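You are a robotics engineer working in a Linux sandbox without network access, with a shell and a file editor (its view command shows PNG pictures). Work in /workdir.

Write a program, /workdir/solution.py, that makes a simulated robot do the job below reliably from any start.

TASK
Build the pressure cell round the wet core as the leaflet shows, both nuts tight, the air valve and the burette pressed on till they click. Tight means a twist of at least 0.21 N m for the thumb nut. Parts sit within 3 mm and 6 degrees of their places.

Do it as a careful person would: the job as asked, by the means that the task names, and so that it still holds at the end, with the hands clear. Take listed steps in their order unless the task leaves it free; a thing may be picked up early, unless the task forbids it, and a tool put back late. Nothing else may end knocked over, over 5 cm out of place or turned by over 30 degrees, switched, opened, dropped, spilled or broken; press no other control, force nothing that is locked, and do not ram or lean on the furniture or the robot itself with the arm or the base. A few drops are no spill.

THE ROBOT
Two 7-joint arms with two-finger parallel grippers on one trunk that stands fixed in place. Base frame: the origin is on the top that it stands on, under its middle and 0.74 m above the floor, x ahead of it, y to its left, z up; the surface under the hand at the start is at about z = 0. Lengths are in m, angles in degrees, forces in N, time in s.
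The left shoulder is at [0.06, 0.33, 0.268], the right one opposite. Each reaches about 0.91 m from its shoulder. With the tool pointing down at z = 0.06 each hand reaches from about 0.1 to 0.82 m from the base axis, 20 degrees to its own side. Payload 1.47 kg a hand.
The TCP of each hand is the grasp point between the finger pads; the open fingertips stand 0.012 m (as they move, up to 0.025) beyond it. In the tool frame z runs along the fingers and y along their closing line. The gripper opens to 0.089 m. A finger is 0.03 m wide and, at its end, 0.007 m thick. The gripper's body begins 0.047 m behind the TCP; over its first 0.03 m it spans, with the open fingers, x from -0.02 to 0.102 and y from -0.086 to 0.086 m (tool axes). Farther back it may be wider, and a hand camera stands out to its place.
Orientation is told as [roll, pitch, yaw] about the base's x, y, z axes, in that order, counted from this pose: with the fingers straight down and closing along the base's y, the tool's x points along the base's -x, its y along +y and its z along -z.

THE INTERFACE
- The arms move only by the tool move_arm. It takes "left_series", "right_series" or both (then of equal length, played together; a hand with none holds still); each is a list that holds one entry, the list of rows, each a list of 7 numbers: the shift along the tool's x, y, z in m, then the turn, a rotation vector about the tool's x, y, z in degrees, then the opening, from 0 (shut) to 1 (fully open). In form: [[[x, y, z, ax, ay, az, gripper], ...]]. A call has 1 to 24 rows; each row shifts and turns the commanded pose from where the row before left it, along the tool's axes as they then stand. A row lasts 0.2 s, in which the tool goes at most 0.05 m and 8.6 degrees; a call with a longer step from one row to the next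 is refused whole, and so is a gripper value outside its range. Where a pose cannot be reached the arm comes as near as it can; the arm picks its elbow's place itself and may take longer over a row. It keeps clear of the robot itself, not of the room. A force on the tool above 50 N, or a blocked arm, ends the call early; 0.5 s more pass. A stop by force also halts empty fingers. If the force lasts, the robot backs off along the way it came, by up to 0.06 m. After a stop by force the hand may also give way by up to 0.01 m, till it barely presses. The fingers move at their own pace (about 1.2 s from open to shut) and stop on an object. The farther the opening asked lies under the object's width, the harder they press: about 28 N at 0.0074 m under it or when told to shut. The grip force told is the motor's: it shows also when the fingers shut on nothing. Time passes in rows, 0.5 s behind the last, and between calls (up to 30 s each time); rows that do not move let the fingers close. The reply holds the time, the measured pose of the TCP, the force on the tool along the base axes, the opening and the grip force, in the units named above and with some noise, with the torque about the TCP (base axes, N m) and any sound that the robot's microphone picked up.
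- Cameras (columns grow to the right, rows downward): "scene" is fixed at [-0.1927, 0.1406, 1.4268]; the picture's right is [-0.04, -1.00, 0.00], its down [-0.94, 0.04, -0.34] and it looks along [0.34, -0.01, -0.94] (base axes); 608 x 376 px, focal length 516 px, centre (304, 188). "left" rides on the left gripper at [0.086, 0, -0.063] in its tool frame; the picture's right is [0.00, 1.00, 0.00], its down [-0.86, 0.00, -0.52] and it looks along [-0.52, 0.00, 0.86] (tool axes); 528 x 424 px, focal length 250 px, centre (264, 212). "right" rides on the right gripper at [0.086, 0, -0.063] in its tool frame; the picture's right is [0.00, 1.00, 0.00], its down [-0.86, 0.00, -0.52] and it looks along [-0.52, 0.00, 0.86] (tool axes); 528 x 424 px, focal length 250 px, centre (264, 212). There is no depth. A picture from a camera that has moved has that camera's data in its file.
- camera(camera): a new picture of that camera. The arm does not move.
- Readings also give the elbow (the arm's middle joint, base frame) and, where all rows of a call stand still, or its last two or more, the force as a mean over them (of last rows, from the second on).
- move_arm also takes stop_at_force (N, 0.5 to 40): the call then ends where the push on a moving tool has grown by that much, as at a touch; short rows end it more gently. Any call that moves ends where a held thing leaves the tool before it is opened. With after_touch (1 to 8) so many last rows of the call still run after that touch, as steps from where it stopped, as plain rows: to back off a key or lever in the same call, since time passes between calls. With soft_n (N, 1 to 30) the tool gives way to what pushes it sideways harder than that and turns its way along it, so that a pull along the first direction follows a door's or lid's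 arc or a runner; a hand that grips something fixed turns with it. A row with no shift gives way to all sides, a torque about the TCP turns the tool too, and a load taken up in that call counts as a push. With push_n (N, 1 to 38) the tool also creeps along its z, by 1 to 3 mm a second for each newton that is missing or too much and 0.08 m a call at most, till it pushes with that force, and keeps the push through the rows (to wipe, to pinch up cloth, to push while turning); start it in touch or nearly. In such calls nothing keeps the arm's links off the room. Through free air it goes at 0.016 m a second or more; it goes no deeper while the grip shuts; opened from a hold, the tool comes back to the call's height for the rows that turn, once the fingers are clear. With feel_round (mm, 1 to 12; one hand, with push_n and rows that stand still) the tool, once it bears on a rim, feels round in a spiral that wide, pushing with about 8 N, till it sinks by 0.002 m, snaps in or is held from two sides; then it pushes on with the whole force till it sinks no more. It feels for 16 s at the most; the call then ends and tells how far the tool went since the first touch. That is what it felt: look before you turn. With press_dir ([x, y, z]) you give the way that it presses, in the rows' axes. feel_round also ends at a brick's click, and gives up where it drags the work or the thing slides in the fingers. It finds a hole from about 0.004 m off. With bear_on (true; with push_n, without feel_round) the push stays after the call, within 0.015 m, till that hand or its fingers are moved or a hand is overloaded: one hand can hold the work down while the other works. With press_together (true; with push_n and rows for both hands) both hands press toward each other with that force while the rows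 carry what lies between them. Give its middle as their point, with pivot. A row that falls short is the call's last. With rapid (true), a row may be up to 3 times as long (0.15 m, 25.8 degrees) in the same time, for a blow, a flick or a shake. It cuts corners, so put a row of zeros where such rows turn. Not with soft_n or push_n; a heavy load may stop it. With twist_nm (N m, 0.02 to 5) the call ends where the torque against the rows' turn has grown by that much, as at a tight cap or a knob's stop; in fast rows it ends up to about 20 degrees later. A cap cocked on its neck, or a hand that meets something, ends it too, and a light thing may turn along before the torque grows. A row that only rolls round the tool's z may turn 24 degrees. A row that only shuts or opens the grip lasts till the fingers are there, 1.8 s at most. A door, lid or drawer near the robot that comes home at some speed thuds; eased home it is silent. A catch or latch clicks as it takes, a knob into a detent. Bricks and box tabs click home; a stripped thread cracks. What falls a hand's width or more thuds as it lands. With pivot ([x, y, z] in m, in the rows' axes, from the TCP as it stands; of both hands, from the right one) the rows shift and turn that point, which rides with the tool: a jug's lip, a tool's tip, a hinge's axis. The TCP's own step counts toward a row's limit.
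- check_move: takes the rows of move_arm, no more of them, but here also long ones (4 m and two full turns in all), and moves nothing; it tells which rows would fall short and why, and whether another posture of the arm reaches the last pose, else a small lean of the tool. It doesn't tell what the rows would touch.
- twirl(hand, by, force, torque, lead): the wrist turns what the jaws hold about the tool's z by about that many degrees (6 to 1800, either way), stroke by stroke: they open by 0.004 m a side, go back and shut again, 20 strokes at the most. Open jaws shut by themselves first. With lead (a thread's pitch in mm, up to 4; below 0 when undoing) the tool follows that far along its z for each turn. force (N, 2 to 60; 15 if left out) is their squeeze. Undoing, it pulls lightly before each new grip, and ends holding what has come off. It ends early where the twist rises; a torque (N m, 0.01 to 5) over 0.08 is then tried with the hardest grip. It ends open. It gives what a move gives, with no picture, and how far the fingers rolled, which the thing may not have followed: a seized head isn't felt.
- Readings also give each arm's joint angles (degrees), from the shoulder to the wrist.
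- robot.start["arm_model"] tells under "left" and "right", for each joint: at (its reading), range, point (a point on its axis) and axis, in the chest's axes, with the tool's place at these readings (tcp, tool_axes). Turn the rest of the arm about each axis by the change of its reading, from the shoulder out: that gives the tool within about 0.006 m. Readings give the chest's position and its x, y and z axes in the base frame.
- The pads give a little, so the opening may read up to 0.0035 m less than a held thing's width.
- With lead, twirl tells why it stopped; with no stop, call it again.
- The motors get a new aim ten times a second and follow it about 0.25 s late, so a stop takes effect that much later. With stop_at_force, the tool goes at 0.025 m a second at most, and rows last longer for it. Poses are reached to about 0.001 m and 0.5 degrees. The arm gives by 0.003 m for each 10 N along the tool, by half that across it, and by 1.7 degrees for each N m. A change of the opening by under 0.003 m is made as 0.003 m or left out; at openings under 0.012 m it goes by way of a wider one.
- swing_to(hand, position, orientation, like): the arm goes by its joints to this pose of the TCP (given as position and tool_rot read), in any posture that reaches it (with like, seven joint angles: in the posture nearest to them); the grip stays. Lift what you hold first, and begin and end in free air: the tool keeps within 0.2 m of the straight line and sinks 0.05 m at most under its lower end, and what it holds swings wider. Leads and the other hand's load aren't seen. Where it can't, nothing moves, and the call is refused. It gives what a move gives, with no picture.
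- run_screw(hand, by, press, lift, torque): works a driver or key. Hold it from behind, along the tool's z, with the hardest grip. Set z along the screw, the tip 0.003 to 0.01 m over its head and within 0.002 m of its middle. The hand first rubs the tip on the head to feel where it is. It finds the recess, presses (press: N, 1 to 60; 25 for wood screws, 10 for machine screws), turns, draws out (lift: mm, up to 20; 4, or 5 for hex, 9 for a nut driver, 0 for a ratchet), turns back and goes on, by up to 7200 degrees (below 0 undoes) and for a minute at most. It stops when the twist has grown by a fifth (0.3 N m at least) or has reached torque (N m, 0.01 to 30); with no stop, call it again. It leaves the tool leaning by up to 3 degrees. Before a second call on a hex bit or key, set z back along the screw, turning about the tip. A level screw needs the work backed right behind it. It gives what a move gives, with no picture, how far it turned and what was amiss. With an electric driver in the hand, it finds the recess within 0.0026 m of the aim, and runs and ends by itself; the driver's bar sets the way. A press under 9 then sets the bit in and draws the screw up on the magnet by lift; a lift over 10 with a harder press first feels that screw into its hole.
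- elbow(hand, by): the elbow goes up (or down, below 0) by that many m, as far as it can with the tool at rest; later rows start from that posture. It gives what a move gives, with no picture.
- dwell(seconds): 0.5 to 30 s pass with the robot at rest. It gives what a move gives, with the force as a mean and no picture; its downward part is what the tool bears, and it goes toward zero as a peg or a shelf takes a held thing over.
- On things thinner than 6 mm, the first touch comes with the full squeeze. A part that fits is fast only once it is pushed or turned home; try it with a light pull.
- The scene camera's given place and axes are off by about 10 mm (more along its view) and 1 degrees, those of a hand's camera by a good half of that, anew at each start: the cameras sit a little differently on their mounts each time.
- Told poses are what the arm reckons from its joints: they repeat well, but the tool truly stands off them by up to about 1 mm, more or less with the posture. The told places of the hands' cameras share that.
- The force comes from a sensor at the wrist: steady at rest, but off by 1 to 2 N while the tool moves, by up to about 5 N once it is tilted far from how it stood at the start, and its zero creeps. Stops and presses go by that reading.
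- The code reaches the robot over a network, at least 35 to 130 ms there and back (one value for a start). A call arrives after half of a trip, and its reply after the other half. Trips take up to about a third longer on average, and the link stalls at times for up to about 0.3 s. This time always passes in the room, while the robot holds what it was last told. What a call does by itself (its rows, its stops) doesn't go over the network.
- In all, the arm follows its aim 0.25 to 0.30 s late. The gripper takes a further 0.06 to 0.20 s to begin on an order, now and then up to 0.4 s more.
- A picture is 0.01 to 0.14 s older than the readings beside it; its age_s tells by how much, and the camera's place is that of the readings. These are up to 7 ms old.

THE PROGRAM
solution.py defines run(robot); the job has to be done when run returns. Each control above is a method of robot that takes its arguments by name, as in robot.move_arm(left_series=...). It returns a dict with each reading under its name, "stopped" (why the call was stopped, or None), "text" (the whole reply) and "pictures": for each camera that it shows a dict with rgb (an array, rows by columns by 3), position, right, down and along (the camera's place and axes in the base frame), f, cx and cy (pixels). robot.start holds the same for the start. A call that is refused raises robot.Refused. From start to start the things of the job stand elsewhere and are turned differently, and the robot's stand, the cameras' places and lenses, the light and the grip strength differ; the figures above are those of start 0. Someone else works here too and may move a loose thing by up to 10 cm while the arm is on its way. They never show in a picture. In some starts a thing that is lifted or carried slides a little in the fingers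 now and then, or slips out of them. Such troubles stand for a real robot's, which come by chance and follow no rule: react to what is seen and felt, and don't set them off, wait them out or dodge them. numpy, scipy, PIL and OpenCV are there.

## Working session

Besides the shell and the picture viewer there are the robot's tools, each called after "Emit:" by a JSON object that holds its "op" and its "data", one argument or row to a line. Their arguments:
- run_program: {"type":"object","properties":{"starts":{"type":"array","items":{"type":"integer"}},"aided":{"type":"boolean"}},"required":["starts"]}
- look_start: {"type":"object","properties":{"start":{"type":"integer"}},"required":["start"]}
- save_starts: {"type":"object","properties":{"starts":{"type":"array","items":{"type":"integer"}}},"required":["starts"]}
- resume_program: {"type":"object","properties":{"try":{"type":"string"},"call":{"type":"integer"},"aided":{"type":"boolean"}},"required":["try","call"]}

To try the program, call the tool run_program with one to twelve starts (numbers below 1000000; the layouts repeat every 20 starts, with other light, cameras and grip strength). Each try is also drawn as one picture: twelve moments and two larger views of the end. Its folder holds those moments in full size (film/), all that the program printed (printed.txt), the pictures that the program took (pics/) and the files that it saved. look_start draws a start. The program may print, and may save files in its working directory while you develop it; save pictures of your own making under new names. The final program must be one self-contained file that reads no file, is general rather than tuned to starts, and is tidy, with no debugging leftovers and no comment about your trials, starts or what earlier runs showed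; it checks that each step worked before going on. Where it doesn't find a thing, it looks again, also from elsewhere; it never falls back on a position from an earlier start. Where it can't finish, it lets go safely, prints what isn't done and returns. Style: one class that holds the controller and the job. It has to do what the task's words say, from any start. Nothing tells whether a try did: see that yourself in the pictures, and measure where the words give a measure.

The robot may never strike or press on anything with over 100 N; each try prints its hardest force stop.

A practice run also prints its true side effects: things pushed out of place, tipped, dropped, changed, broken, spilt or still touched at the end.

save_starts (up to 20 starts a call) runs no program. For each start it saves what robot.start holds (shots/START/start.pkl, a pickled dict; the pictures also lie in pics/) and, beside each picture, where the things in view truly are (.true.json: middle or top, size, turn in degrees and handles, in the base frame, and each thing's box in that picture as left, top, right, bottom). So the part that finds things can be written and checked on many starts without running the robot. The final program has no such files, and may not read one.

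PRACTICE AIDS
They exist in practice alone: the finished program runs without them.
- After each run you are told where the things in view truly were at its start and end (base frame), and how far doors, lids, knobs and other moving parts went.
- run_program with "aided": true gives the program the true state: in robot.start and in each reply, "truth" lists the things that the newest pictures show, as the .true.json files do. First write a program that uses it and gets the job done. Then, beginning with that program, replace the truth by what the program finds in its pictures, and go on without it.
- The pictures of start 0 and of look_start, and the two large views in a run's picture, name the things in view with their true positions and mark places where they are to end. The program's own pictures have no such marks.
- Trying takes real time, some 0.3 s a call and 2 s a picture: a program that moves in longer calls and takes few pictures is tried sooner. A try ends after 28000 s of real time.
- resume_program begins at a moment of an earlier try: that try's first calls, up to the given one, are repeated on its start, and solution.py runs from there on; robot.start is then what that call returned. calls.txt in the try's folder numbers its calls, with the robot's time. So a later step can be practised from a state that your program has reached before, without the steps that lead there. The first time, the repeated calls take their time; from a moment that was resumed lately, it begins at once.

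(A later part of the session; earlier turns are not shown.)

View /workdir/v/m.png

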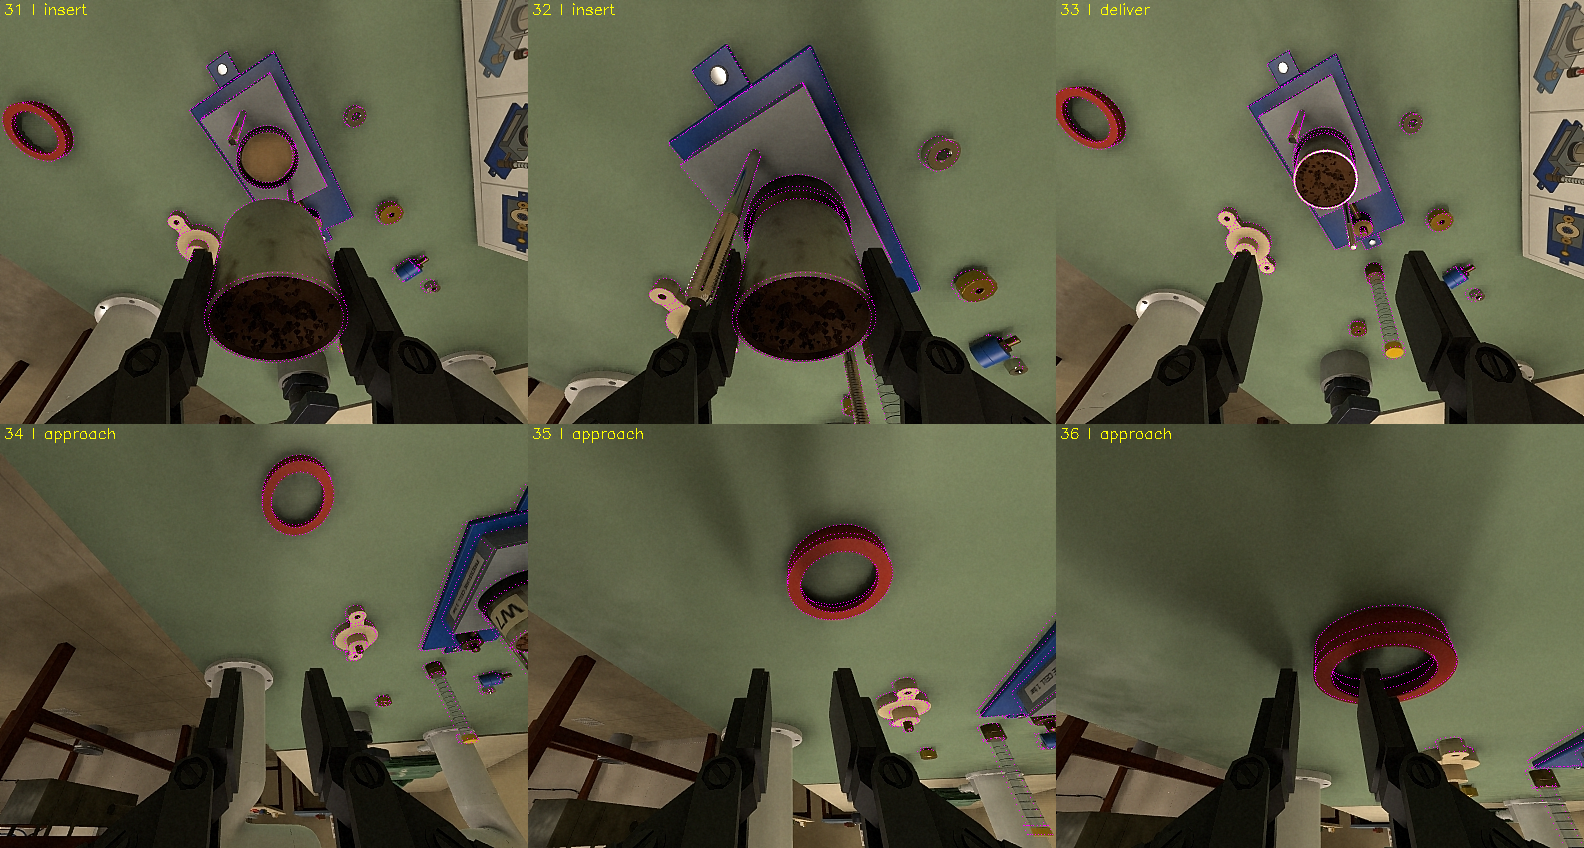

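```bash
cd /workdir && ls src runs && cat src/mk.sh && cat src/a_head.py src/d_init.py src/b_geom.py
```

```text
runs:
002_start1
003_start0
004_start8
005_start0
006_start0
007_start0
008_start0
009_start0
010_start0
011_start0
012_start0
013_start0
014_start0
015_start0
016_start20
016_start21
017_start40
017_start41
017_start42
017_start43
017_start44
017_start45
017_start46
017_start47
017_start48
017_start49
018_start60
018_start63
019_start60

src:
a_head.py
b_geom.py
c_move.py
cal.pkl
d_init.py
dev.py
e_plan.py
f_see.py
fake.py
g_find.py
h_job.py
mk.sh
o1.txt
o2.txt
ov.py
t10.py
t11.py
t12.py
t13.py
t14.py
t15.py
t16.py
t2.py
t3.py
t4.py
t5.py
t5lib.py
t6.py
t7.py
t8.py
t9.py
tones.pkl
x_collect.py
x_dev.py
x_exp.py
z_run.py
cd /workdir/src; cat a_head.py d_init.py b_geom.py c_move.py e_plan.py f_see.py g_find.py h_job.py "$@" > ../solution.py; python -m py_compile ../solution.py; rm -rf ../__pycache__
"""Builds the pressure cell round the wet core, in the order of the leaflet.

Poses are 4x4 matrices in the base frame. A shape is a list of solids in its
own frame, and a body is a (pose, shape) pair. The same shapes serve to find
things in pictures and to keep the arms clear of them.
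"""
from collections import namedtuple
from dataclasses import make_dataclass
from itertools import product
from operator import itemgetter
from types import SimpleNamespace

import cv2
import numpy as np
from scipy.spatial.transform import Rotation

Solid = namedtuple("Solid", "middle half bore paint")

# A pixel carries one bit for each paint that it may show. The ranges are those of
# its lightness, redness and blueness, as logarithms against the green table.
TABLE, PAPER, BLUE, GREY, TAN, CREAM, BRASS, YELLOW, RED, BLACK, SOIL, STEEL, ANY = (1 << bit for bit in range(13))
TONES = {PAPER: ((-0.3, 2), (0.08, 0.22), (0.06, 0.24)), BLUE: ((-3, 2), (-2, 0.12), (0.38, 3)),
         GREY: ((-1.5, 0.6), (0, 0.15), (0.1, 0.32)), TAN: ((-1.1, 0.5), (0.25, 0.42), (-0.34, -0.08)),
         CREAM: ((-0.8, 2), (0.13, 0.31), (-0.22, 0.1)), BRASS: ((-2, 2), (0.05, 0.55), (-3, -0.28)),
         RED: ((-3, 1), (0.68, 3), (-0.6, 0.3)), BLACK: ((-4, -0.65), (-0.2, 0.22), (-0.35, 0.3)),
         SOIL: ((-2, -0.3), (0.42, 0.7), (-0.55, -0.1)), STEEL: ((-1.4, 2), (0.05, 0.3), (-0.28, 0.32)),
         YELLOW: ((-1.2, 1), (0.15, 0.45), (-3, -0.4))}
CELL = 0.004
GROUND = np.stack(np.meshgrid(np.arange(-0.2, 1.0, CELL), np.arange(-0.6, 0.8, CELL), 0), -1)[:, :, 0]


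def box(x0, x1, y0, y1, z0, z1, paint=ANY):
    low, high = np.array([x0, y0, z0], float), np.array([x1, y1, z1], float)
    return Solid((low + high) / 2, abs(high - low) / 2, None, paint)


def tube(radius, z0, z1, paint=ANY, bore=0.0, x=0.0):
    return box(x - radius, x + radius, -radius, radius, z0, z1, paint)._replace(bore=bore)


def pose(x=0.0, y=0.0, z=0.0, yaw=0.0, pitch=0.0, roll=0.0):
    result = np.eye(4)
    result[:3, :3] = Rotation.from_euler("xyz", [roll, pitch, yaw], degrees=True).as_matrix()
    result[:3, 3] = x, y, z
    return result


def nudge(step):
    """The pose of a shift and a rotation vector."""
    result = np.eye(4)
    result[:3, :3] = Rotation.from_rotvec(step[3:]).as_matrix()
    result[:3, 3] = step[:3]
    return result


def carry(frame, points):
    return points @ np.swapaxes(frame[..., :3, :3], -1, -2) + frame[..., None, :3, 3]


def length(vectors):
    return np.linalg.norm(vectors, axis=-1)


def extent(shape):
    return max(length(solid.middle) + length(solid.half) for solid in shape)


def height(shape):
    return max(solid.middle[2] + solid.half[2] for solid in shape)


def heading(vector):
    return np.degrees(np.arctan2(vector[1], vector[0]))


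def wrap(degrees):
    return (degrees + 180) % 360 - 180


def turned(frame, yaw):
    """A pose turned about the upright through its origin."""
    return pose(*frame[:3, 3], yaw) @ pose(*-frame[:3, 3]) @ frame


inverse, first = np.linalg.inv, itemgetter(0)

HANDS = ("left", "right")
DOWN = pose(pitch=180)
FULL_OPENING = 0.0889
YAWS = range(0, 360, 15)
ARM_BALLS = 27
STUD_X, STUD_TOP, PORT_X = 0.0475, 0.127, 0.106
THREAD_MM, FREE_RUN, TIGHT = 1.0, 1750, 0.3

REST = np.array([0.0, -62, 0, 110, 0, 132, 0])
SURVEY = (("right", 0.42, 0.08, 70), ("right", 0.13, -0.14, 170), ("left", 0.55, 0.28, -60),
          ("left", 0.28, 0.48, -120), ("left", 0.2, 0.15, -150))
WIDER_SURVEY = (("left", 0.72, 0.3, 0), ("left", 0.55, 0.55, 30), ("right", 0.3, -0.2, 100),
                ("right", 0.05, -0.12, 150), ("left", 0.1, 0.15, -120), ("right", 0.45, 0.1, 0))

FOOT = [tube(0.066, 0, 0.02)]
POST = [tube(0.046, 0, 0.04), box(-0.04, 0.04, -0.03, 0.03, 0.04, 0.085),
        box(-0.125, 0.055, -0.026, 0.026, 0.085, 0.115), box(-0.02, 0.016, -0.017, 0.017, 0.115, 1.2)]
BASE = [box(-0.075, 0.1357, -0.05, 0.05, 0, 0.008, BLUE),
        box(-0.063, 0.063, -0.0385, 0.0385, 0.008, 0.034, GREY), tube(0.0284, 0.0338, 0.034, GREY),
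        tube(0.013, 0.008, 0.027, x=PORT_X), tube(0.003, 0.027, 0.038, x=PORT_X),
        tube(0.003, 0.034, STUD_TOP, x=STUD_X), tube(0.003, 0.034, STUD_TOP, x=-STUD_X),
        box(-0.098, -0.075, -0.012, 0.012, 0, 0.0045), box(0.1357, 0.1587, -0.012, 0.012, 0, 0.0045)]
SHEET = [box(-0.21, 0.21, 0, 0.3, -0.002, 0, PAPER)]
SHEET_LEAN, SHEET_FOLD = pose(roll=62), pose(y=0.3, roll=-141)

# pinch: the height on the axis that the pads take; low: how far over the foot the fingertips stay;
# wall: how far off the axis a ring is taken; width and wide: the opening on it and round it;
# seats: (x, z) of its foot on the base; lead: how far over its seat it meets what it goes into or onto.
Kind = make_dataclass("Kind", "name shape pinch low wall width wide seats lead".split(), eq=False)
DISC = Kind("porous disc", [tube(0.0268, 0, 0.0105, TAN)], 0.008, 0.0055, 0, 0.053, 0.067, [(0, 0.030)], 0.004)
SLEEVE = Kind("seal sleeve", [tube(0.030, 0, 0.0145, BLACK, 0.0278)],
              0.012, 0.0085, 0.0266, 0.007, 0.022, [(0, 0.034)], 0.0065)
CORE = Kind("wet core", [tube(0.0267, 0, 0.050, STEEL), tube(0.025, 0.0499, 0.0503, SOIL)],
            0.036, 0.024, 0, 0.053, 0.067, [(0, 0.041)], 0.0075)
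COLLAR = Kind("seal collar", [tube(0.030, 0.0085, 0.013, RED, 0.0225), tube(0.030, 0, 0.0085, RED, 0.028)],
              0.011, 0.009, 0.0234, 0.013, 0.028, [(0, 0.0825)], 0.0085)
HEAD = Kind("cell head", [tube(0.030, 0, 0.012, CREAM), tube(0.014, 0.012, 0.026, CREAM),
                          tube(0.0048, 0.026, 0.036), box(-0.04, 0.04, -0.0065, 0.0065, 0.0004, 0.0116, CREAM),
                          *(tube(0.011, 0, 0.012, CREAM, 0.0036, x) for x in (STUD_X, -STUD_X))],
            0.02, 0.014, 0, 0.028, 0.042, [(0, 0.096)], 0.031)
SPACER = Kind("spacer", [tube(0.010, 0, 0.0098, STEEL, 0.0036)],
              0.007, 0.002, 0, 0.020, 0.034, [(STUD_X, 0.108), (-STUD_X, 0.108)], 0.019)
NUT = Kind("thumb nut", [tube(0.014, 0.005, 0.016, BRASS, 0.0032), tube(0.007, 0, 0.005, BRASS, 0.0032)],
           0.010, 0.003, 0, 0.027, 0.041, [(STUD_X, 0.124), (-STUD_X, 0.124)], 0.003)
VALVE = Kind("air valve", [tube(0.011, 0, 0.028, BLUE), tube(0.006, 0.028, 0.033, BRASS),
                           tube(0.0034, 0.033, 0.045, BRASS)], 0.024, 0.008, 0, 0.022, 0.036, [(0, 0.122)], 0.01)
BURETTE = Kind("burette", [tube(0.013, 0, 0.02, BRASS), tube(0.0087, 0.02, 0.12), tube(0.012, 0.12, 0.128, YELLOW)],
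               0.085, 0.068, 0, 0.017, 0.04, [(PORT_X, 0.028)], 0.01)
KINDS = (DISC, SLEEVE, CORE, COLLAR, HEAD, SPACER, NUT, VALVE, BURETTE)
CLICKING = (VALVE, BURETTE)
SEARCH_ORDER = (HEAD, CORE, DISC, COLLAR, SLEEVE, VALVE, BURETTE, NUT, SPACER)


class Unfinished(Exception):
    """A step that could not be done."""


class CellBuilder:
    """The controller and the job."""

    def __init__(self, robot):
        self.robot, self.reply = robot, robot.start
        self.chest = np.array(robot.start["chest position"], float)
        self.arms = {}
        for hand, side in zip(HANDS, (1, -1)):
            model = robot.start["arm_model"][hand]
            self.arms[hand] = SimpleNamespace(
                model=model, side=side, shoulder=self.chest + model["point"][1], aim=self.tool(hand),
                opening=min(self.width(hand), FULL_OPENING), load=None, parked=False,
                mount=inverse(self.tool(hand)) @ self.camera_pose(robot.start["pictures"][hand]))
        self.overview = self.make_view("scene", robot.start["pictures"]["scene"])
        self.base = self.leaflet = None
        self.table = np.ones(GROUND.shape[:2], bool)
        self.floor, self.clicked = 0.28, False
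        self.walls, self.views = [], []
        self.parts = [SimpleNamespace(kind=kind, shape=kind.shape, pose=None, last=None, grasp=None,
                                      tumbled=False, seated=False) for kind in SEARCH_ORDER for _ in kind.seats]

    @staticmethod
    def camera_pose(picture):
        result = pose(*picture["position"])
        axes = np.transpose([picture["right"], picture["down"], picture["along"]])
        result[:3, :3] = Rotation.from_matrix(axes).as_matrix()
        return result

    def bodies(self, without=()):
        """What stands on the table, as far as it is known."""
        result = [(part.pose, part.shape) for part in self.parts
                  if part.pose is not None and part.grasp is None and not any(part is skipped for skipped in without)]
        result += [(np.eye(4), POST)] + [(pose(*arm.shoulder[:2]), FOOT) for arm in self.arms.values()]
        if self.base is not None:
            result.append((self.base, BASE))
        if self.leaflet is not None:
            result += [(self.leaflet, SHEET), (self.leaflet @ SHEET_FOLD, SHEET)]
        return result

    # ------------------------------------------------------------ geometry

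    @staticmethod
    def distance(points, bodies):
        """Signed distance from each point to the nearest of the bodies."""
        nearest = np.full(points.shape[:-1], 1.0)
        for frame, shape in bodies:
            local = (points - frame[:3, 3]) @ frame[:3, :3]
            near = length(local) < extent(shape) + 0.15
            local, least = local[near], nearest[near]
            for middle, half, bore, _ in shape:
                out = abs(local - middle)
                if bore is None:
                    out -= half
                else:
                    radius = length(out[:, :2])
                    side = np.maximum(radius - half[0], bore - radius if bore else -1)
                    out = np.stack([side, out[:, 2] - half[2]], -1)
                least = np.minimum(least, length(np.maximum(out, 0)) + np.minimum(out.max(-1), 0))
            nearest[near] = least
        return nearest

    @staticmethod
    def trace(eye, rays, bodies, grow=0.0):
        """After how many lengths each ray from the eye meets a body, grown by so much, and the paint there."""
        depths, paints = np.full(len(rays), np.inf), np.zeros(len(rays), np.uint16)
        units = rays / length(rays)[:, None]
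        for frame, shape in bodies:
            origin = (eye - frame[:3, 3]) @ frame[:3, :3]
            passing = origin @ origin - (units @ (frame[:3, 3] - eye)) ** 2
            near = np.flatnonzero(passing < (extent(shape) + abs(grow)) ** 2)
            ray = rays[near] @ frame[:3, :3] + 1e-12
            flat = (ray[:, :2] ** 2).sum(1)
            for middle, half, bore, paint in shape if len(near) else ():
                start = origin - middle
                a, b = (-half - grow - start) / ray, (half + grow - start) / ray
                enter, leave = np.maximum(np.minimum(a, b).max(1), 0), np.maximum(a, b).min(1)
                if bore is not None:
                    closest = -(ray[:, :2] @ start[:2]) / flat
                    miss = start[:2] @ start[:2] - closest ** 2 * flat
                    outer, inner = (np.sqrt(np.maximum(r * r - miss, 0) / flat)
                                    for r in (half[0] + grow, max(bore - grow, 0) if bore else 0))
                    enter, leave = np.maximum(enter, closest - outer), np.minimum(leave, closest + outer)
                    enter = np.where(abs(enter - closest) < inner, closest + inner, enter)
                hit = (enter < leave) & (enter < depths[near]) & (half.min() + grow > 0)
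                depths[near[hit]], paints[near[hit]] = enter[hit], paint
        return depths, paints

    @staticmethod
    def balls(shape):
        """Rows of (x, y, z, radius) that roughly fill a shape."""
        rows = []
        for middle, half, bore, _ in shape:
            radius = half.min()
            spans = [np.linspace(radius - h, h - radius, int(np.ceil(1.2 * (h / radius - 1))) + 1) for h in half]
            rows += [[*(middle + at), radius] for at in product(*spans)
                     if bore is None or np.hypot(*at[:2]) <= half[0] - radius + 0.002]
        return np.array(rows)

    @staticmethod
    def fingertip(opening):
        """How far the fingertips stand beyond the TCP."""
        return np.sqrt(0.055 ** 2 - (opening / 2 - 0.009) ** 2) - 0.03

    def finger_shape(self, opening):
        pad, tip = opening / 2, self.fingertip(opening)
        return [solid for side in (-1, 1) for solid in (
            box(-0.015, 0.015, side * pad, side * (pad + 0.007), tip - 0.016, tip),
            box(-0.015, 0.015, side * pad, side * (pad + 0.0135), tip - 0.055, tip - 0.014),
            box(-0.016, 0.016, side * (pad + 0.006), side * (pad + 0.028), tip - 0.07, tip - 0.042),
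            box(-0.016, 0.016, side * (pad + 0.012), side * (pad + 0.045), -0.085, -0.042))]

    def hand_shape(self, hand, opening):
        x, y, z = self.arms[hand].mount[:3, 3]
        return self.finger_shape(opening) + [
            box(-0.023, 0.023, -0.052, 0.052, -0.1, -0.047), box(-0.038, 0.038, -0.04, 0.04, -0.17, -0.085),
            box(-0.058, -0.03, -0.019, 0.019, -0.122, -0.08), box(0.03, x, -0.012, 0.012, -0.14, -0.1),
            box(x - 0.025, x + 0.025, y - 0.025, y + 0.025, z - 0.045, z + 0.012)]

    # ---------------------------------------------------------- kinematics

    def chain(self, hand, joints):
        """Tool poses, joint axes and points on these axes for rows of joint angles."""
        model = self.arms[hand].model
        turn = np.tile(np.eye(3), (len(joints), 1, 1))
        shift = np.tile(self.chest, (len(joints), 1))
        axes, points = [], []
        for axis, point, angle in zip(model["axis"], model["point"], np.radians(joints - model["at"]).T):
            axes.append(turn @ axis)
            points.append(turn @ point + shift)
            turn = Rotation.from_rotvec(axes[-1] * angle[:, None]).as_matrix() @ turn
            shift = points[-1] - turn @ point
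        tool = np.tile(np.eye(4), (len(joints), 1, 1))
        tool[:, :3, :3] = turn @ np.transpose(model["tool_axes"])
        tool[:, :3, 3] = turn @ model["tcp"] + shift
        return tool, np.stack(axes, 1), np.stack(points, 1)

    def postures(self, hand, goals, seeds=None):
        """Joint angles with the elbow up for each tool pose; NaN where there are none."""
        arm, goals = self.arms[hand], np.array(goals)
        low, high = np.transpose(arm.model["range"])
        result = np.full((len(goals), 7), np.nan)
        for forearm in (0, 70, -70) if seeds is None else (None,):
            todo = np.isnan(result[:, 0]) & ((not forearm) | (goals[:, 2, 2] > -0.99))
            goal = goals[todo]
            if not len(goal):
                continue
            if seeds is None:
                wrist = goal[:, :3, 3] - 0.25 * goal[:, :3, 2] - arm.shoulder
                joints = np.tile([0.0, 0, 0, 110, forearm, 70, 0], (len(goal), 1))
                joints[:, 0] = -arm.side * heading(wrist.T)
                twist = np.swapaxes(self.chain(hand, joints)[0], 1, 2)[:, :3, :3] @ goal[:, :3, :3]
                joints[:, 6] = heading(twist[:, :2, 1].T) - 90
                joints[:, 6] *= -arm.side
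            else:
                joints = np.nan_to_num(seeds)
            for _ in range(30):
                tool, axes, points = self.chain(hand, joints)
                turn = Rotation.from_matrix(goal[:, :3, :3] @ np.swapaxes(tool[:, :3, :3], 1, 2)).as_rotvec()
                error = np.hstack([goal[:, :3, 3] - tool[:, :3, 3], 0.3 * turn])
                if length(error).max() < 2e-4:
                    break
                slope = np.concatenate([np.cross(axes, tool[:, None, :3, 3] - points), 0.3 * axes], -1)
                slope[:, 2] = 0
                step = slope @ np.linalg.solve(np.swapaxes(slope, 1, 2) @ slope + 1e-4 * np.eye(6), error[..., None])
                joints += np.degrees(step[..., 0] / np.maximum(abs(step).max(1) / 0.5, 1))
            if seeds is None:
                joints = wrap(joints)
            good = (length(error) < 1e-3) & (joints > low + 4).all(1) & (joints < high - 4).all(1)
            good &= joints[:, 3] > 28
            result[np.flatnonzero(todo)[good]] = joints[good]
        return result

    def arm_balls(self, hand, joints, opening, load=None):
        """Ball middles for each posture, and radii, from the arm's foot out to the fingers and their load."""
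        tool, axes, points = self.chain(hand, joints)
        side, along = self.arms[hand].side, tool[:, :3, 2]
        shoulder, elbow, wrist, flange = (points[:, i] for i in (1, 3, 5, 6))
        upper = (points[:, 2] - shoulder) / 0.293
        fore = axes[:, 4] * np.sign((axes[:, 4] * (wrist - elbow)).sum(1))[:, None]
        bulge1, bulge3, bulge5 = -0.07 * side * axes[:, 1], 0.075 * side * axes[:, 3], 0.055 * side * axes[:, 5]
        links = [(shoulder * [1, 1, 0], shoulder, 6, 0.052),
                 (shoulder + bulge1, shoulder + bulge1 + 0.12 * upper, 3, 0.05),
                 (shoulder + 0.14 * upper, shoulder + 0.24 * upper, 3, 0.05),
                 (elbow, elbow + bulge3, 2, 0.046),
                 (wrist - 0.25 * fore + bulge3, wrist - 0.25 * fore, 2, 0.046),
                 (wrist - 0.2 * fore, wrist - 0.15 * fore, 2, 0.044),
                 (wrist - 0.1 * fore + bulge5, wrist + bulge5, 3, 0.04),
                 (wrist, flange - 0.11 * along, 2, 0.046),
                 (flange - 0.06 * along, flange + 0.06 * along, 4, 0.042)]
        gripper = self.balls(self.hand_shape(hand, opening))
        middles = [np.linspace(a, b, count, axis=1) for a, b, count, _ in links] + [carry(tool, gripper[:, :3])]
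        radii = [np.full(count, radius) for _, _, count, radius in links] + [gripper[:, 3]]
        if load:
            filling = self.balls(load[1])
            middles.append(carry(tool @ load[0], filling[:, :3]))
            radii.append(filling[:, 3])
        return np.concatenate(middles, 1), np.concatenate(radii)

    @staticmethod
    def ball_gap(middles, radii, other_middles, other_radii):
        squares = ((middles ** 2).sum(-1)[..., None] + (other_middles ** 2).sum(-1)[..., None, :]
                   - 2 * middles @ np.swapaxes(other_middles, -1, -2))
        return (np.sqrt(np.maximum(squares, 0)) - radii[:, None] - other_radii).min((-1, -2))

    def clearance(self, hand, joints, opening, load=None, without=(), planning=False, floor=0.0):
        """The least gap to the room, the things and the robot itself in each posture; -1 for none.

        Down at the work, where no floor is given, the fingers' gaps count threefold.
        In planning, the other arm is taken to be parked.
        """
        result = np.full(len(joints), -1.0)
        valid = ~np.isnan(joints).any(1)
        if not valid.any():
            return result
        middles, radii = self.arm_balls(hand, joints[valid], opening, load)
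        moving, slim = middles[:, 6:], radii[6:] < 0.009
        gaps = self.distance(moving, self.bodies(without))
        for normal, offset in self.walls:
            gaps = np.minimum(gaps, offset - moving[..., :2] @ normal)
        gaps[:, 6:] = np.minimum(gaps, moving[..., 2] - floor + 0.05 * slim)[:, 6:]
        gaps -= radii[6:]
        gaps[:, slim] *= 1 if floor else 3
        own = self.ball_gap(middles[:, 18:], radii[18:], middles[:, :12], radii[:12])
        other = self.other(hand)
        posture = REST if planning and not self.arms[other].parked else self.joints(other)
        other_middles, other_radii = self.arm_balls(other, posture[None], self.arms[other].opening)
        foreign = self.ball_gap(middles, radii, other_middles[0], other_radii)
        result[valid] = np.minimum(gaps.min(1), np.minimum(own, foreign - 0.03))
        return result
```

```bash
cd /workdir && cat src/c_move.py src/e_plan.py
```

```text
    # -------------------------------------------------------------- motion

    @staticmethod
    def other(hand):
        return HANDS[hand == "left"]

    def read(self, hand, name):
        return np.array(self.reply[f"{hand}_{name}"], float)

    def tool(self, hand):
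        roll, pitch, yaw = self.read(hand, "tool_rot")
        return pose(*self.read(hand, "position"), yaw, pitch, roll) @ DOWN

    def joints(self, hand):
        return self.read(hand, "joint angles")

    def rows_to(self, hand, goal, step, start=None):
        arm = self.arms[hand]
        change = inverse(arm.aim if start is None else start) @ goal
        turn = Rotation.from_matrix(change[:3, :3]).as_rotvec()
        count = int(np.ceil(max(length(change[:3, 3]) / step, np.degrees(length(turn)) / 8, 1)))
        shifts = Rotation.from_rotvec(-np.outer(np.arange(count) / count, turn)).apply(change[:3, 3] / count)
        return [[*shift, *np.degrees(turn / count), arm.opening / FULL_OPENING] for shift in shifts]

    def play(self, hand, rows, **options):
        """Runs rows and returns why they were stopped, or None."""
        for at in range(0, len(rows), 24):
            series = [np.array(rows[at:at + 24], float).tolist()]
            self.reply = self.robot.move_arm(**{hand + "_series": series}, **options)
            self.clicked |= any(word in str(self.reply.get("heard")) for word in ("snap", "click"))
            if self.reply["stopped"]:
                break
        return self.reply["stopped"]

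    def move(self, hand, goal, step=0.04, force=None, rest=0):
        """Takes the tool straight to a pose; True if it got there, False if it was stopped."""
        arm = self.arms[hand]
        rows = self.rows_to(hand, goal, step) + [[0] * 6 + [arm.opening / FULL_OPENING]] * rest
        stopped = self.play(hand, rows, **({"stop_at_force": force} if force else {}))
        reached, way = self.tool(hand), goal[:3, 3] - arm.aim[:3, 3]
        if stopped and "row's line" in self.reply["text"] and length(way) > 1e-4:
            goal = pose(*way * ((reached - goal)[:3, 3] @ way) / (way @ way)) @ goal
        elif stopped:
            goal = reached
        astray = length((reached - goal)[:3, 3]) > 0.005 or abs(reached - goal).max() > 0.04
        arm.aim = reached if astray else goal
        return not (stopped or astray)

    def settle(self, hand, goal):
        """Takes the tool to a pose and works off what it falls short; returns how far its aim is off."""
        offset = np.zeros(3)
        for _ in range(3):
            self.move(hand, pose(*offset) @ goal, rest=1)
            error = (goal - self.tool(hand))[:3, 3]
            if not 0.0002 < length(error[:2]) < 0.003:
                break
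            offset += 0.8 * error
        return pose(*(self.arms[hand].aim - self.tool(hand))[:3, 3])

    def rise(self, hand, kind):
        self.move(hand, self.above(self.arms[hand].aim, kind))

    def grip(self, hand, opening):
        """Sets the fingers and returns the opening that they come to."""
        arm = self.arms[hand]
        arm.opening = float(np.clip(opening, 0, FULL_OPENING))
        if self.play(hand, [[0] * 6 + [arm.opening / FULL_OPENING]]):
            arm.aim = self.tool(hand)
        return self.width(hand)

    def width(self, hand):
        return float(self.read(hand, "gripper_width"))

    def swing(self, hand, joints, goal=None):
        goal = self.chain(hand, joints[None])[0][0] if goal is None else goal
        angles = Rotation.from_matrix((goal @ DOWN)[:3, :3]).as_euler("xyz", degrees=True)
        try:
            self.reply = self.robot.swing_to(hand=hand, position=goal[:3, 3].tolist(), orientation=angles.tolist(),
                                             like=joints.tolist())
        except self.robot.Refused:
            return False
        arrived = not self.reply["stopped"] and length((self.tool(hand) - goal)[:3, 3]) < 0.005
        self.arms[hand].aim = goal if arrived else self.tool(hand)
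        return arrived

    def routes(self, hand, end):
        """Yields lists of postures that lead to the end through free air, the short ones first."""
        arm, start = self.arms[hand], self.joints(hand)
        load, known = arm.load and (arm.load.grasp, arm.load.shape), {}

        def gaps(joints):
            return self.clearance(hand, joints, self.width(hand), load, floor=self.floor)

        def free(i, j):
            if (i, j) not in known:
                count = int(abs(nodes[j] - nodes[i]).max() / 5) + 3
                sag = 0.1 * np.minimum(np.arange(count), np.arange(count)[::-1]) / count
                found = gaps(np.linspace(nodes[i], nodes[j], count))
                known[i, j] = (found > np.minimum(0.025, min(found[0], found[-1]) - 0.004 + 0.3 * sag)).all()
            return known[i, j]

        nodes = np.array([start, end])
        if free(0, 1):
            yield [end]
        tools = self.chain(hand, nodes)[0]
        raised = self.postures(hand, [pose(z=z) @ tool for z in (0.08, 0.17) for tool in tools], np.tile(nodes, (2, 1)))
        folded = [[bearing, shoulder, 0, elbow, 0, 180 - shoulder - elbow, roll]
                  for bearing in np.linspace(start[0], end[0], 3) for roll in np.linspace(start[6], end[6], 3)
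                  for shoulder, elbow in ((-35, 120), (-10, 95), (5, 70))]
        vias = np.vstack([raised, folded])
        nodes = np.vstack([nodes, vias[gaps(vias) > 0.02]])
        inner = range(2, len(nodes))
        paths = [(0, i, 1) for i in inner] + [(0, i, j, 1) for i in inner for j in inner if i != j]
        paths.sort(key=lambda path: length(np.diff(nodes[list(path)], axis=0)).sum() + 60 * len(path))
        for path in paths[:250]:
            if all(free(i, j) for i, j in zip(path, path[1:])):
                yield list(nodes[list(path[1:])])

    def swing_along(self, hand, joints, goal=None):
        """Swings the arm to a posture through free air; False where no way is found or the arm is stopped."""
        for _, route in zip(range(3), self.routes(hand, joints)):
            before, vias = self.joints(hand), []
            for start, end in zip([before] + route, route):
                vias += list(np.linspace(start, end, int(abs(end - start)[0] / 70) + 2)[1:])
            if all(self.swing(hand, via) for via in vias[:-1]) and self.swing(hand, joints, goal):
                return True
            if abs(self.joints(hand) - before).max() > 1:
                break
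        return False

    def park(self, hand):
        """Draws an arm back over its own foot."""
        arm = self.arms[hand]
        if not arm.parked:
            rests = np.array([[bearing, *REST[1:6], roll] for bearing in range(-45, 46, 15)
                              for roll in (self.joints(hand)[6], -130, 0, 130)])
            merits = np.minimum(self.clearance(hand, rests, arm.opening, planning=True), 0.08)
            merits -= 2e-4 * abs(rests[:, 0]) + 3e-5 * abs(rests[:, 6] - self.joints(hand)[6])
            arm.parked = any(self.swing_along(hand, rests[best]) for best in np.argsort(-merits)[:3])
        return arm.parked

    def travel(self, hand, joints, goal):
        """Parks the other arm and swings this one to a tool pose, in the given posture."""
        if not self.park(self.other(hand)) and not self.arms[hand].load and self.park(hand):
            self.park(self.other(hand))
        self.arms[hand].parked = False
        return self.swing_along(hand, joints, goal)

    def look_at(self, hand, target, distance, bearing, slant):
        """Takes a picture of a point from about this side; None where no such place is free."""
        goals = [pose(*target, bearing + turn, -lean) @ DOWN @ pose(z=-distance - back, yaw=90)
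                 @ inverse(self.arms[hand].mount)
                 for turn in (0, 20, -20, 45, -45, 80, -80, 130, -130, 180)
                 for back in (0, 0.06) for lean in (slant, 25, 40)]
        joints = self.postures(hand, goals)
        gaps = self.clearance(hand, joints, self.arms[hand].opening, planning=True, floor=self.floor)
        for best in np.flatnonzero(gaps > 0.03)[:12:4]:
            if self.travel(hand, joints[best], goals[best]):
                return self.look(hand)
        return None

    # ------------------------------------------------------------ planning

    @staticmethod
    def stance(frame):
        """1 for a part that stands upright, 0 for one that lies and -1 for one that is upside down."""
        return round(frame[2, 2])

    def styles(self, part):
        """Ways to take a part, as (yaw, tilt, aside), with what each costs."""
        if self.stance(part.pose) == 0:
            return {(yaw, tilt, 0): abs(tilt - 38) / 200 for yaw in (0, 180) for tilt in (0, 20, -20, 35, -35, 50, -50)}
        leans = [(tilt, 0) for tilt in (0, 20, -20, 40, -40)] + [(0, 0.009), (0, -0.009)] * (not part.kind.wall)
        return {(yaw, tilt, aside): abs(tilt) / 40 + 70 * abs(aside) for yaw in YAWS for tilt, aside in leans}

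    def grasp_pose(self, part, yaw, tilt, aside):
        """The tool pose that takes a part from one side, leaning about the closing line or with the pads' edge."""
        kind, stance = part.kind, self.stance(part.pose)
        pinch = (part.pose @ pose(z=kind.pinch))[:3, 3]
        depth = kind.pinch - kind.low if stance == 1 else pinch[2] - 0.002
        cos, sin = np.cos(np.radians(tilt)), abs(np.sin(np.radians(tilt)))
        aside += np.sign(tilt) * max(0.015 - depth / (cos + sin), 0)
        along = self.fingertip(kind.width) - (depth - (0.015 - abs(aside)) * sin) / cos
        yaw += heading(part.pose[:, 2]) if stance == 0 else 0
        return pose(*pinch, yaw, tilt) @ DOWN @ pose(aside, -kind.wall, -along)

    @staticmethod
    def above(tool, kind):
        """The pose over a tool pose from which the arm may swing with a part."""
        return pose(z=max(0.195 + kind.low - tool[2, 3], 0.08)) @ tool

    def rate(self, hand, tools, part, opening):
        """For tool poses at the work: a merit from 0 to 2, or -inf where they won't do, and the posture above."""
        alive, gaps, strain = np.arange(len(tools)), np.full(len(tools), 0.025), np.zeros(len(tools))
        stages = [[pose(z=z) @ tool for tool in tools] for z in (0.001, 0.025, 0.06)]
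        postures, seeds = np.zeros((len(tools), 7)), None
        for goals in np.array(stages + [[self.above(tool, part.kind) for tool in tools]]):
            joints = postures[alive] = self.postures(hand, goals[alive], seeds)
            gaps[alive] = np.minimum(gaps[alive], self.clearance(hand, joints, opening, None, [part], planning=True))
            beyond = np.c_[55 - joints[:, 3], joints[:, 3] - 160, abs(joints[:, 6]) - 150, 20 - abs(joints[:, 5])]
            strain[alive] = np.fmax(strain[alive], np.maximum(beyond, 0).sum(1))
            alive = np.flatnonzero(gaps > 0.001)
            seeds = postures[alive]
        effort = abs(np.nan_to_num(postures) - self.joints(hand)).max(1) / 2000
        return np.where(gaps > 0.001, 1 + gaps / 0.025 - strain / 100 - effort, -np.inf), postures

    def placings(self, hand, part, grasp, goals):
        """(merit, goal, posture above it) for the goals at which a hand can set a part down, the best first."""
        tools = goals @ inverse(grasp)
        usable = tools[:, 2, 2] < (-0.995 if part.kind is NUT and goals[0, 2, 3] > 0.1 else -0.4)
        if not usable.any():
            return []
        merits, postures = self.rate(hand, tools[usable], part, part.kind.wide - 0.005)
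        return sorted((row for row in zip(merits, goals[usable], postures) if row[0] > 0), key=first, reverse=True)

    def destinations(self, part, seat):
        """Yields sets of poses for a part: at its seat, and then at clear spots where it is easier to take."""
        yield np.array([seat @ pose(yaw=yaw) for yaw in ((0, 180) if part.kind is HEAD else YAWS)])
        inside = CELL * cv2.distanceTransform(np.pad(self.table, 1).astype(np.uint8), cv2.DIST_L2, 3)[1:-1, 1:-1]
        merit = np.minimum(np.minimum(self.distance(GROUND, self.bodies([part])), inside - 0.05), 0.08)
        merit -= 0.15 * length(GROUND - self.base[:3, 3])
        for arm in self.arms.values():
            merit -= np.maximum(0.28 - length(GROUND - arm.shoulder * [1, 1, 0]), 0)
        spots = []
        for _ in range(3):
            spots.append(GROUND.reshape(-1, 3)[merit.argmax()])
            merit[length(GROUND - spots[-1]) < 0.1] = -np.inf
        yield np.array([pose(*spot, yaw) for spot in spots for yaw in YAWS])
        if self.stance(part.pose) < 1:
            yield np.array([pose(*spot, yaw) @ self.laid(part.kind) for spot in spots for yaw in YAWS])

    def plan(self, part, seat, shunned):
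        """The hand and style to take a part with, so that it can be set down too, and the posture over it."""
        styles, options = self.styles(part), []
        tools = [self.grasp_pose(part, *style) for style in styles]
        for hand in HANDS:
            merits, postures = self.rate(hand, tools, part, part.kind.wide)
            merits -= np.array(list(styles.values())) + 0.1 * self.arms[hand].parked
            options += [(merit, hand, style, tool, posture)
                        for merit, style, tool, posture in zip(merits, styles, tools, postures)
                        if merit > -np.inf and (hand, style) not in shunned]
        options.sort(key=first, reverse=True)
        round_about = self.stance(part.pose) and part.kind is not HEAD
        for goals in self.destinations(part, seat):
            best, known = (-np.inf,), {}
            for merit, hand, style, tool, posture in options:
                key = hand, style[1:] if round_about else style
                if merit + 1.9 > best[0] and key not in known:
                    known[key] = self.placings(hand, part, inverse(tool) @ part.pose, goals)
                    if known[key]:
                        best = max(best, (merit + known[key][0][0], hand, style, posture), key=first)
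            if best[0] > -np.inf:
                return best[1:]
        raise Unfinished(f"no hand can take the {part.kind.name} where it is")
```

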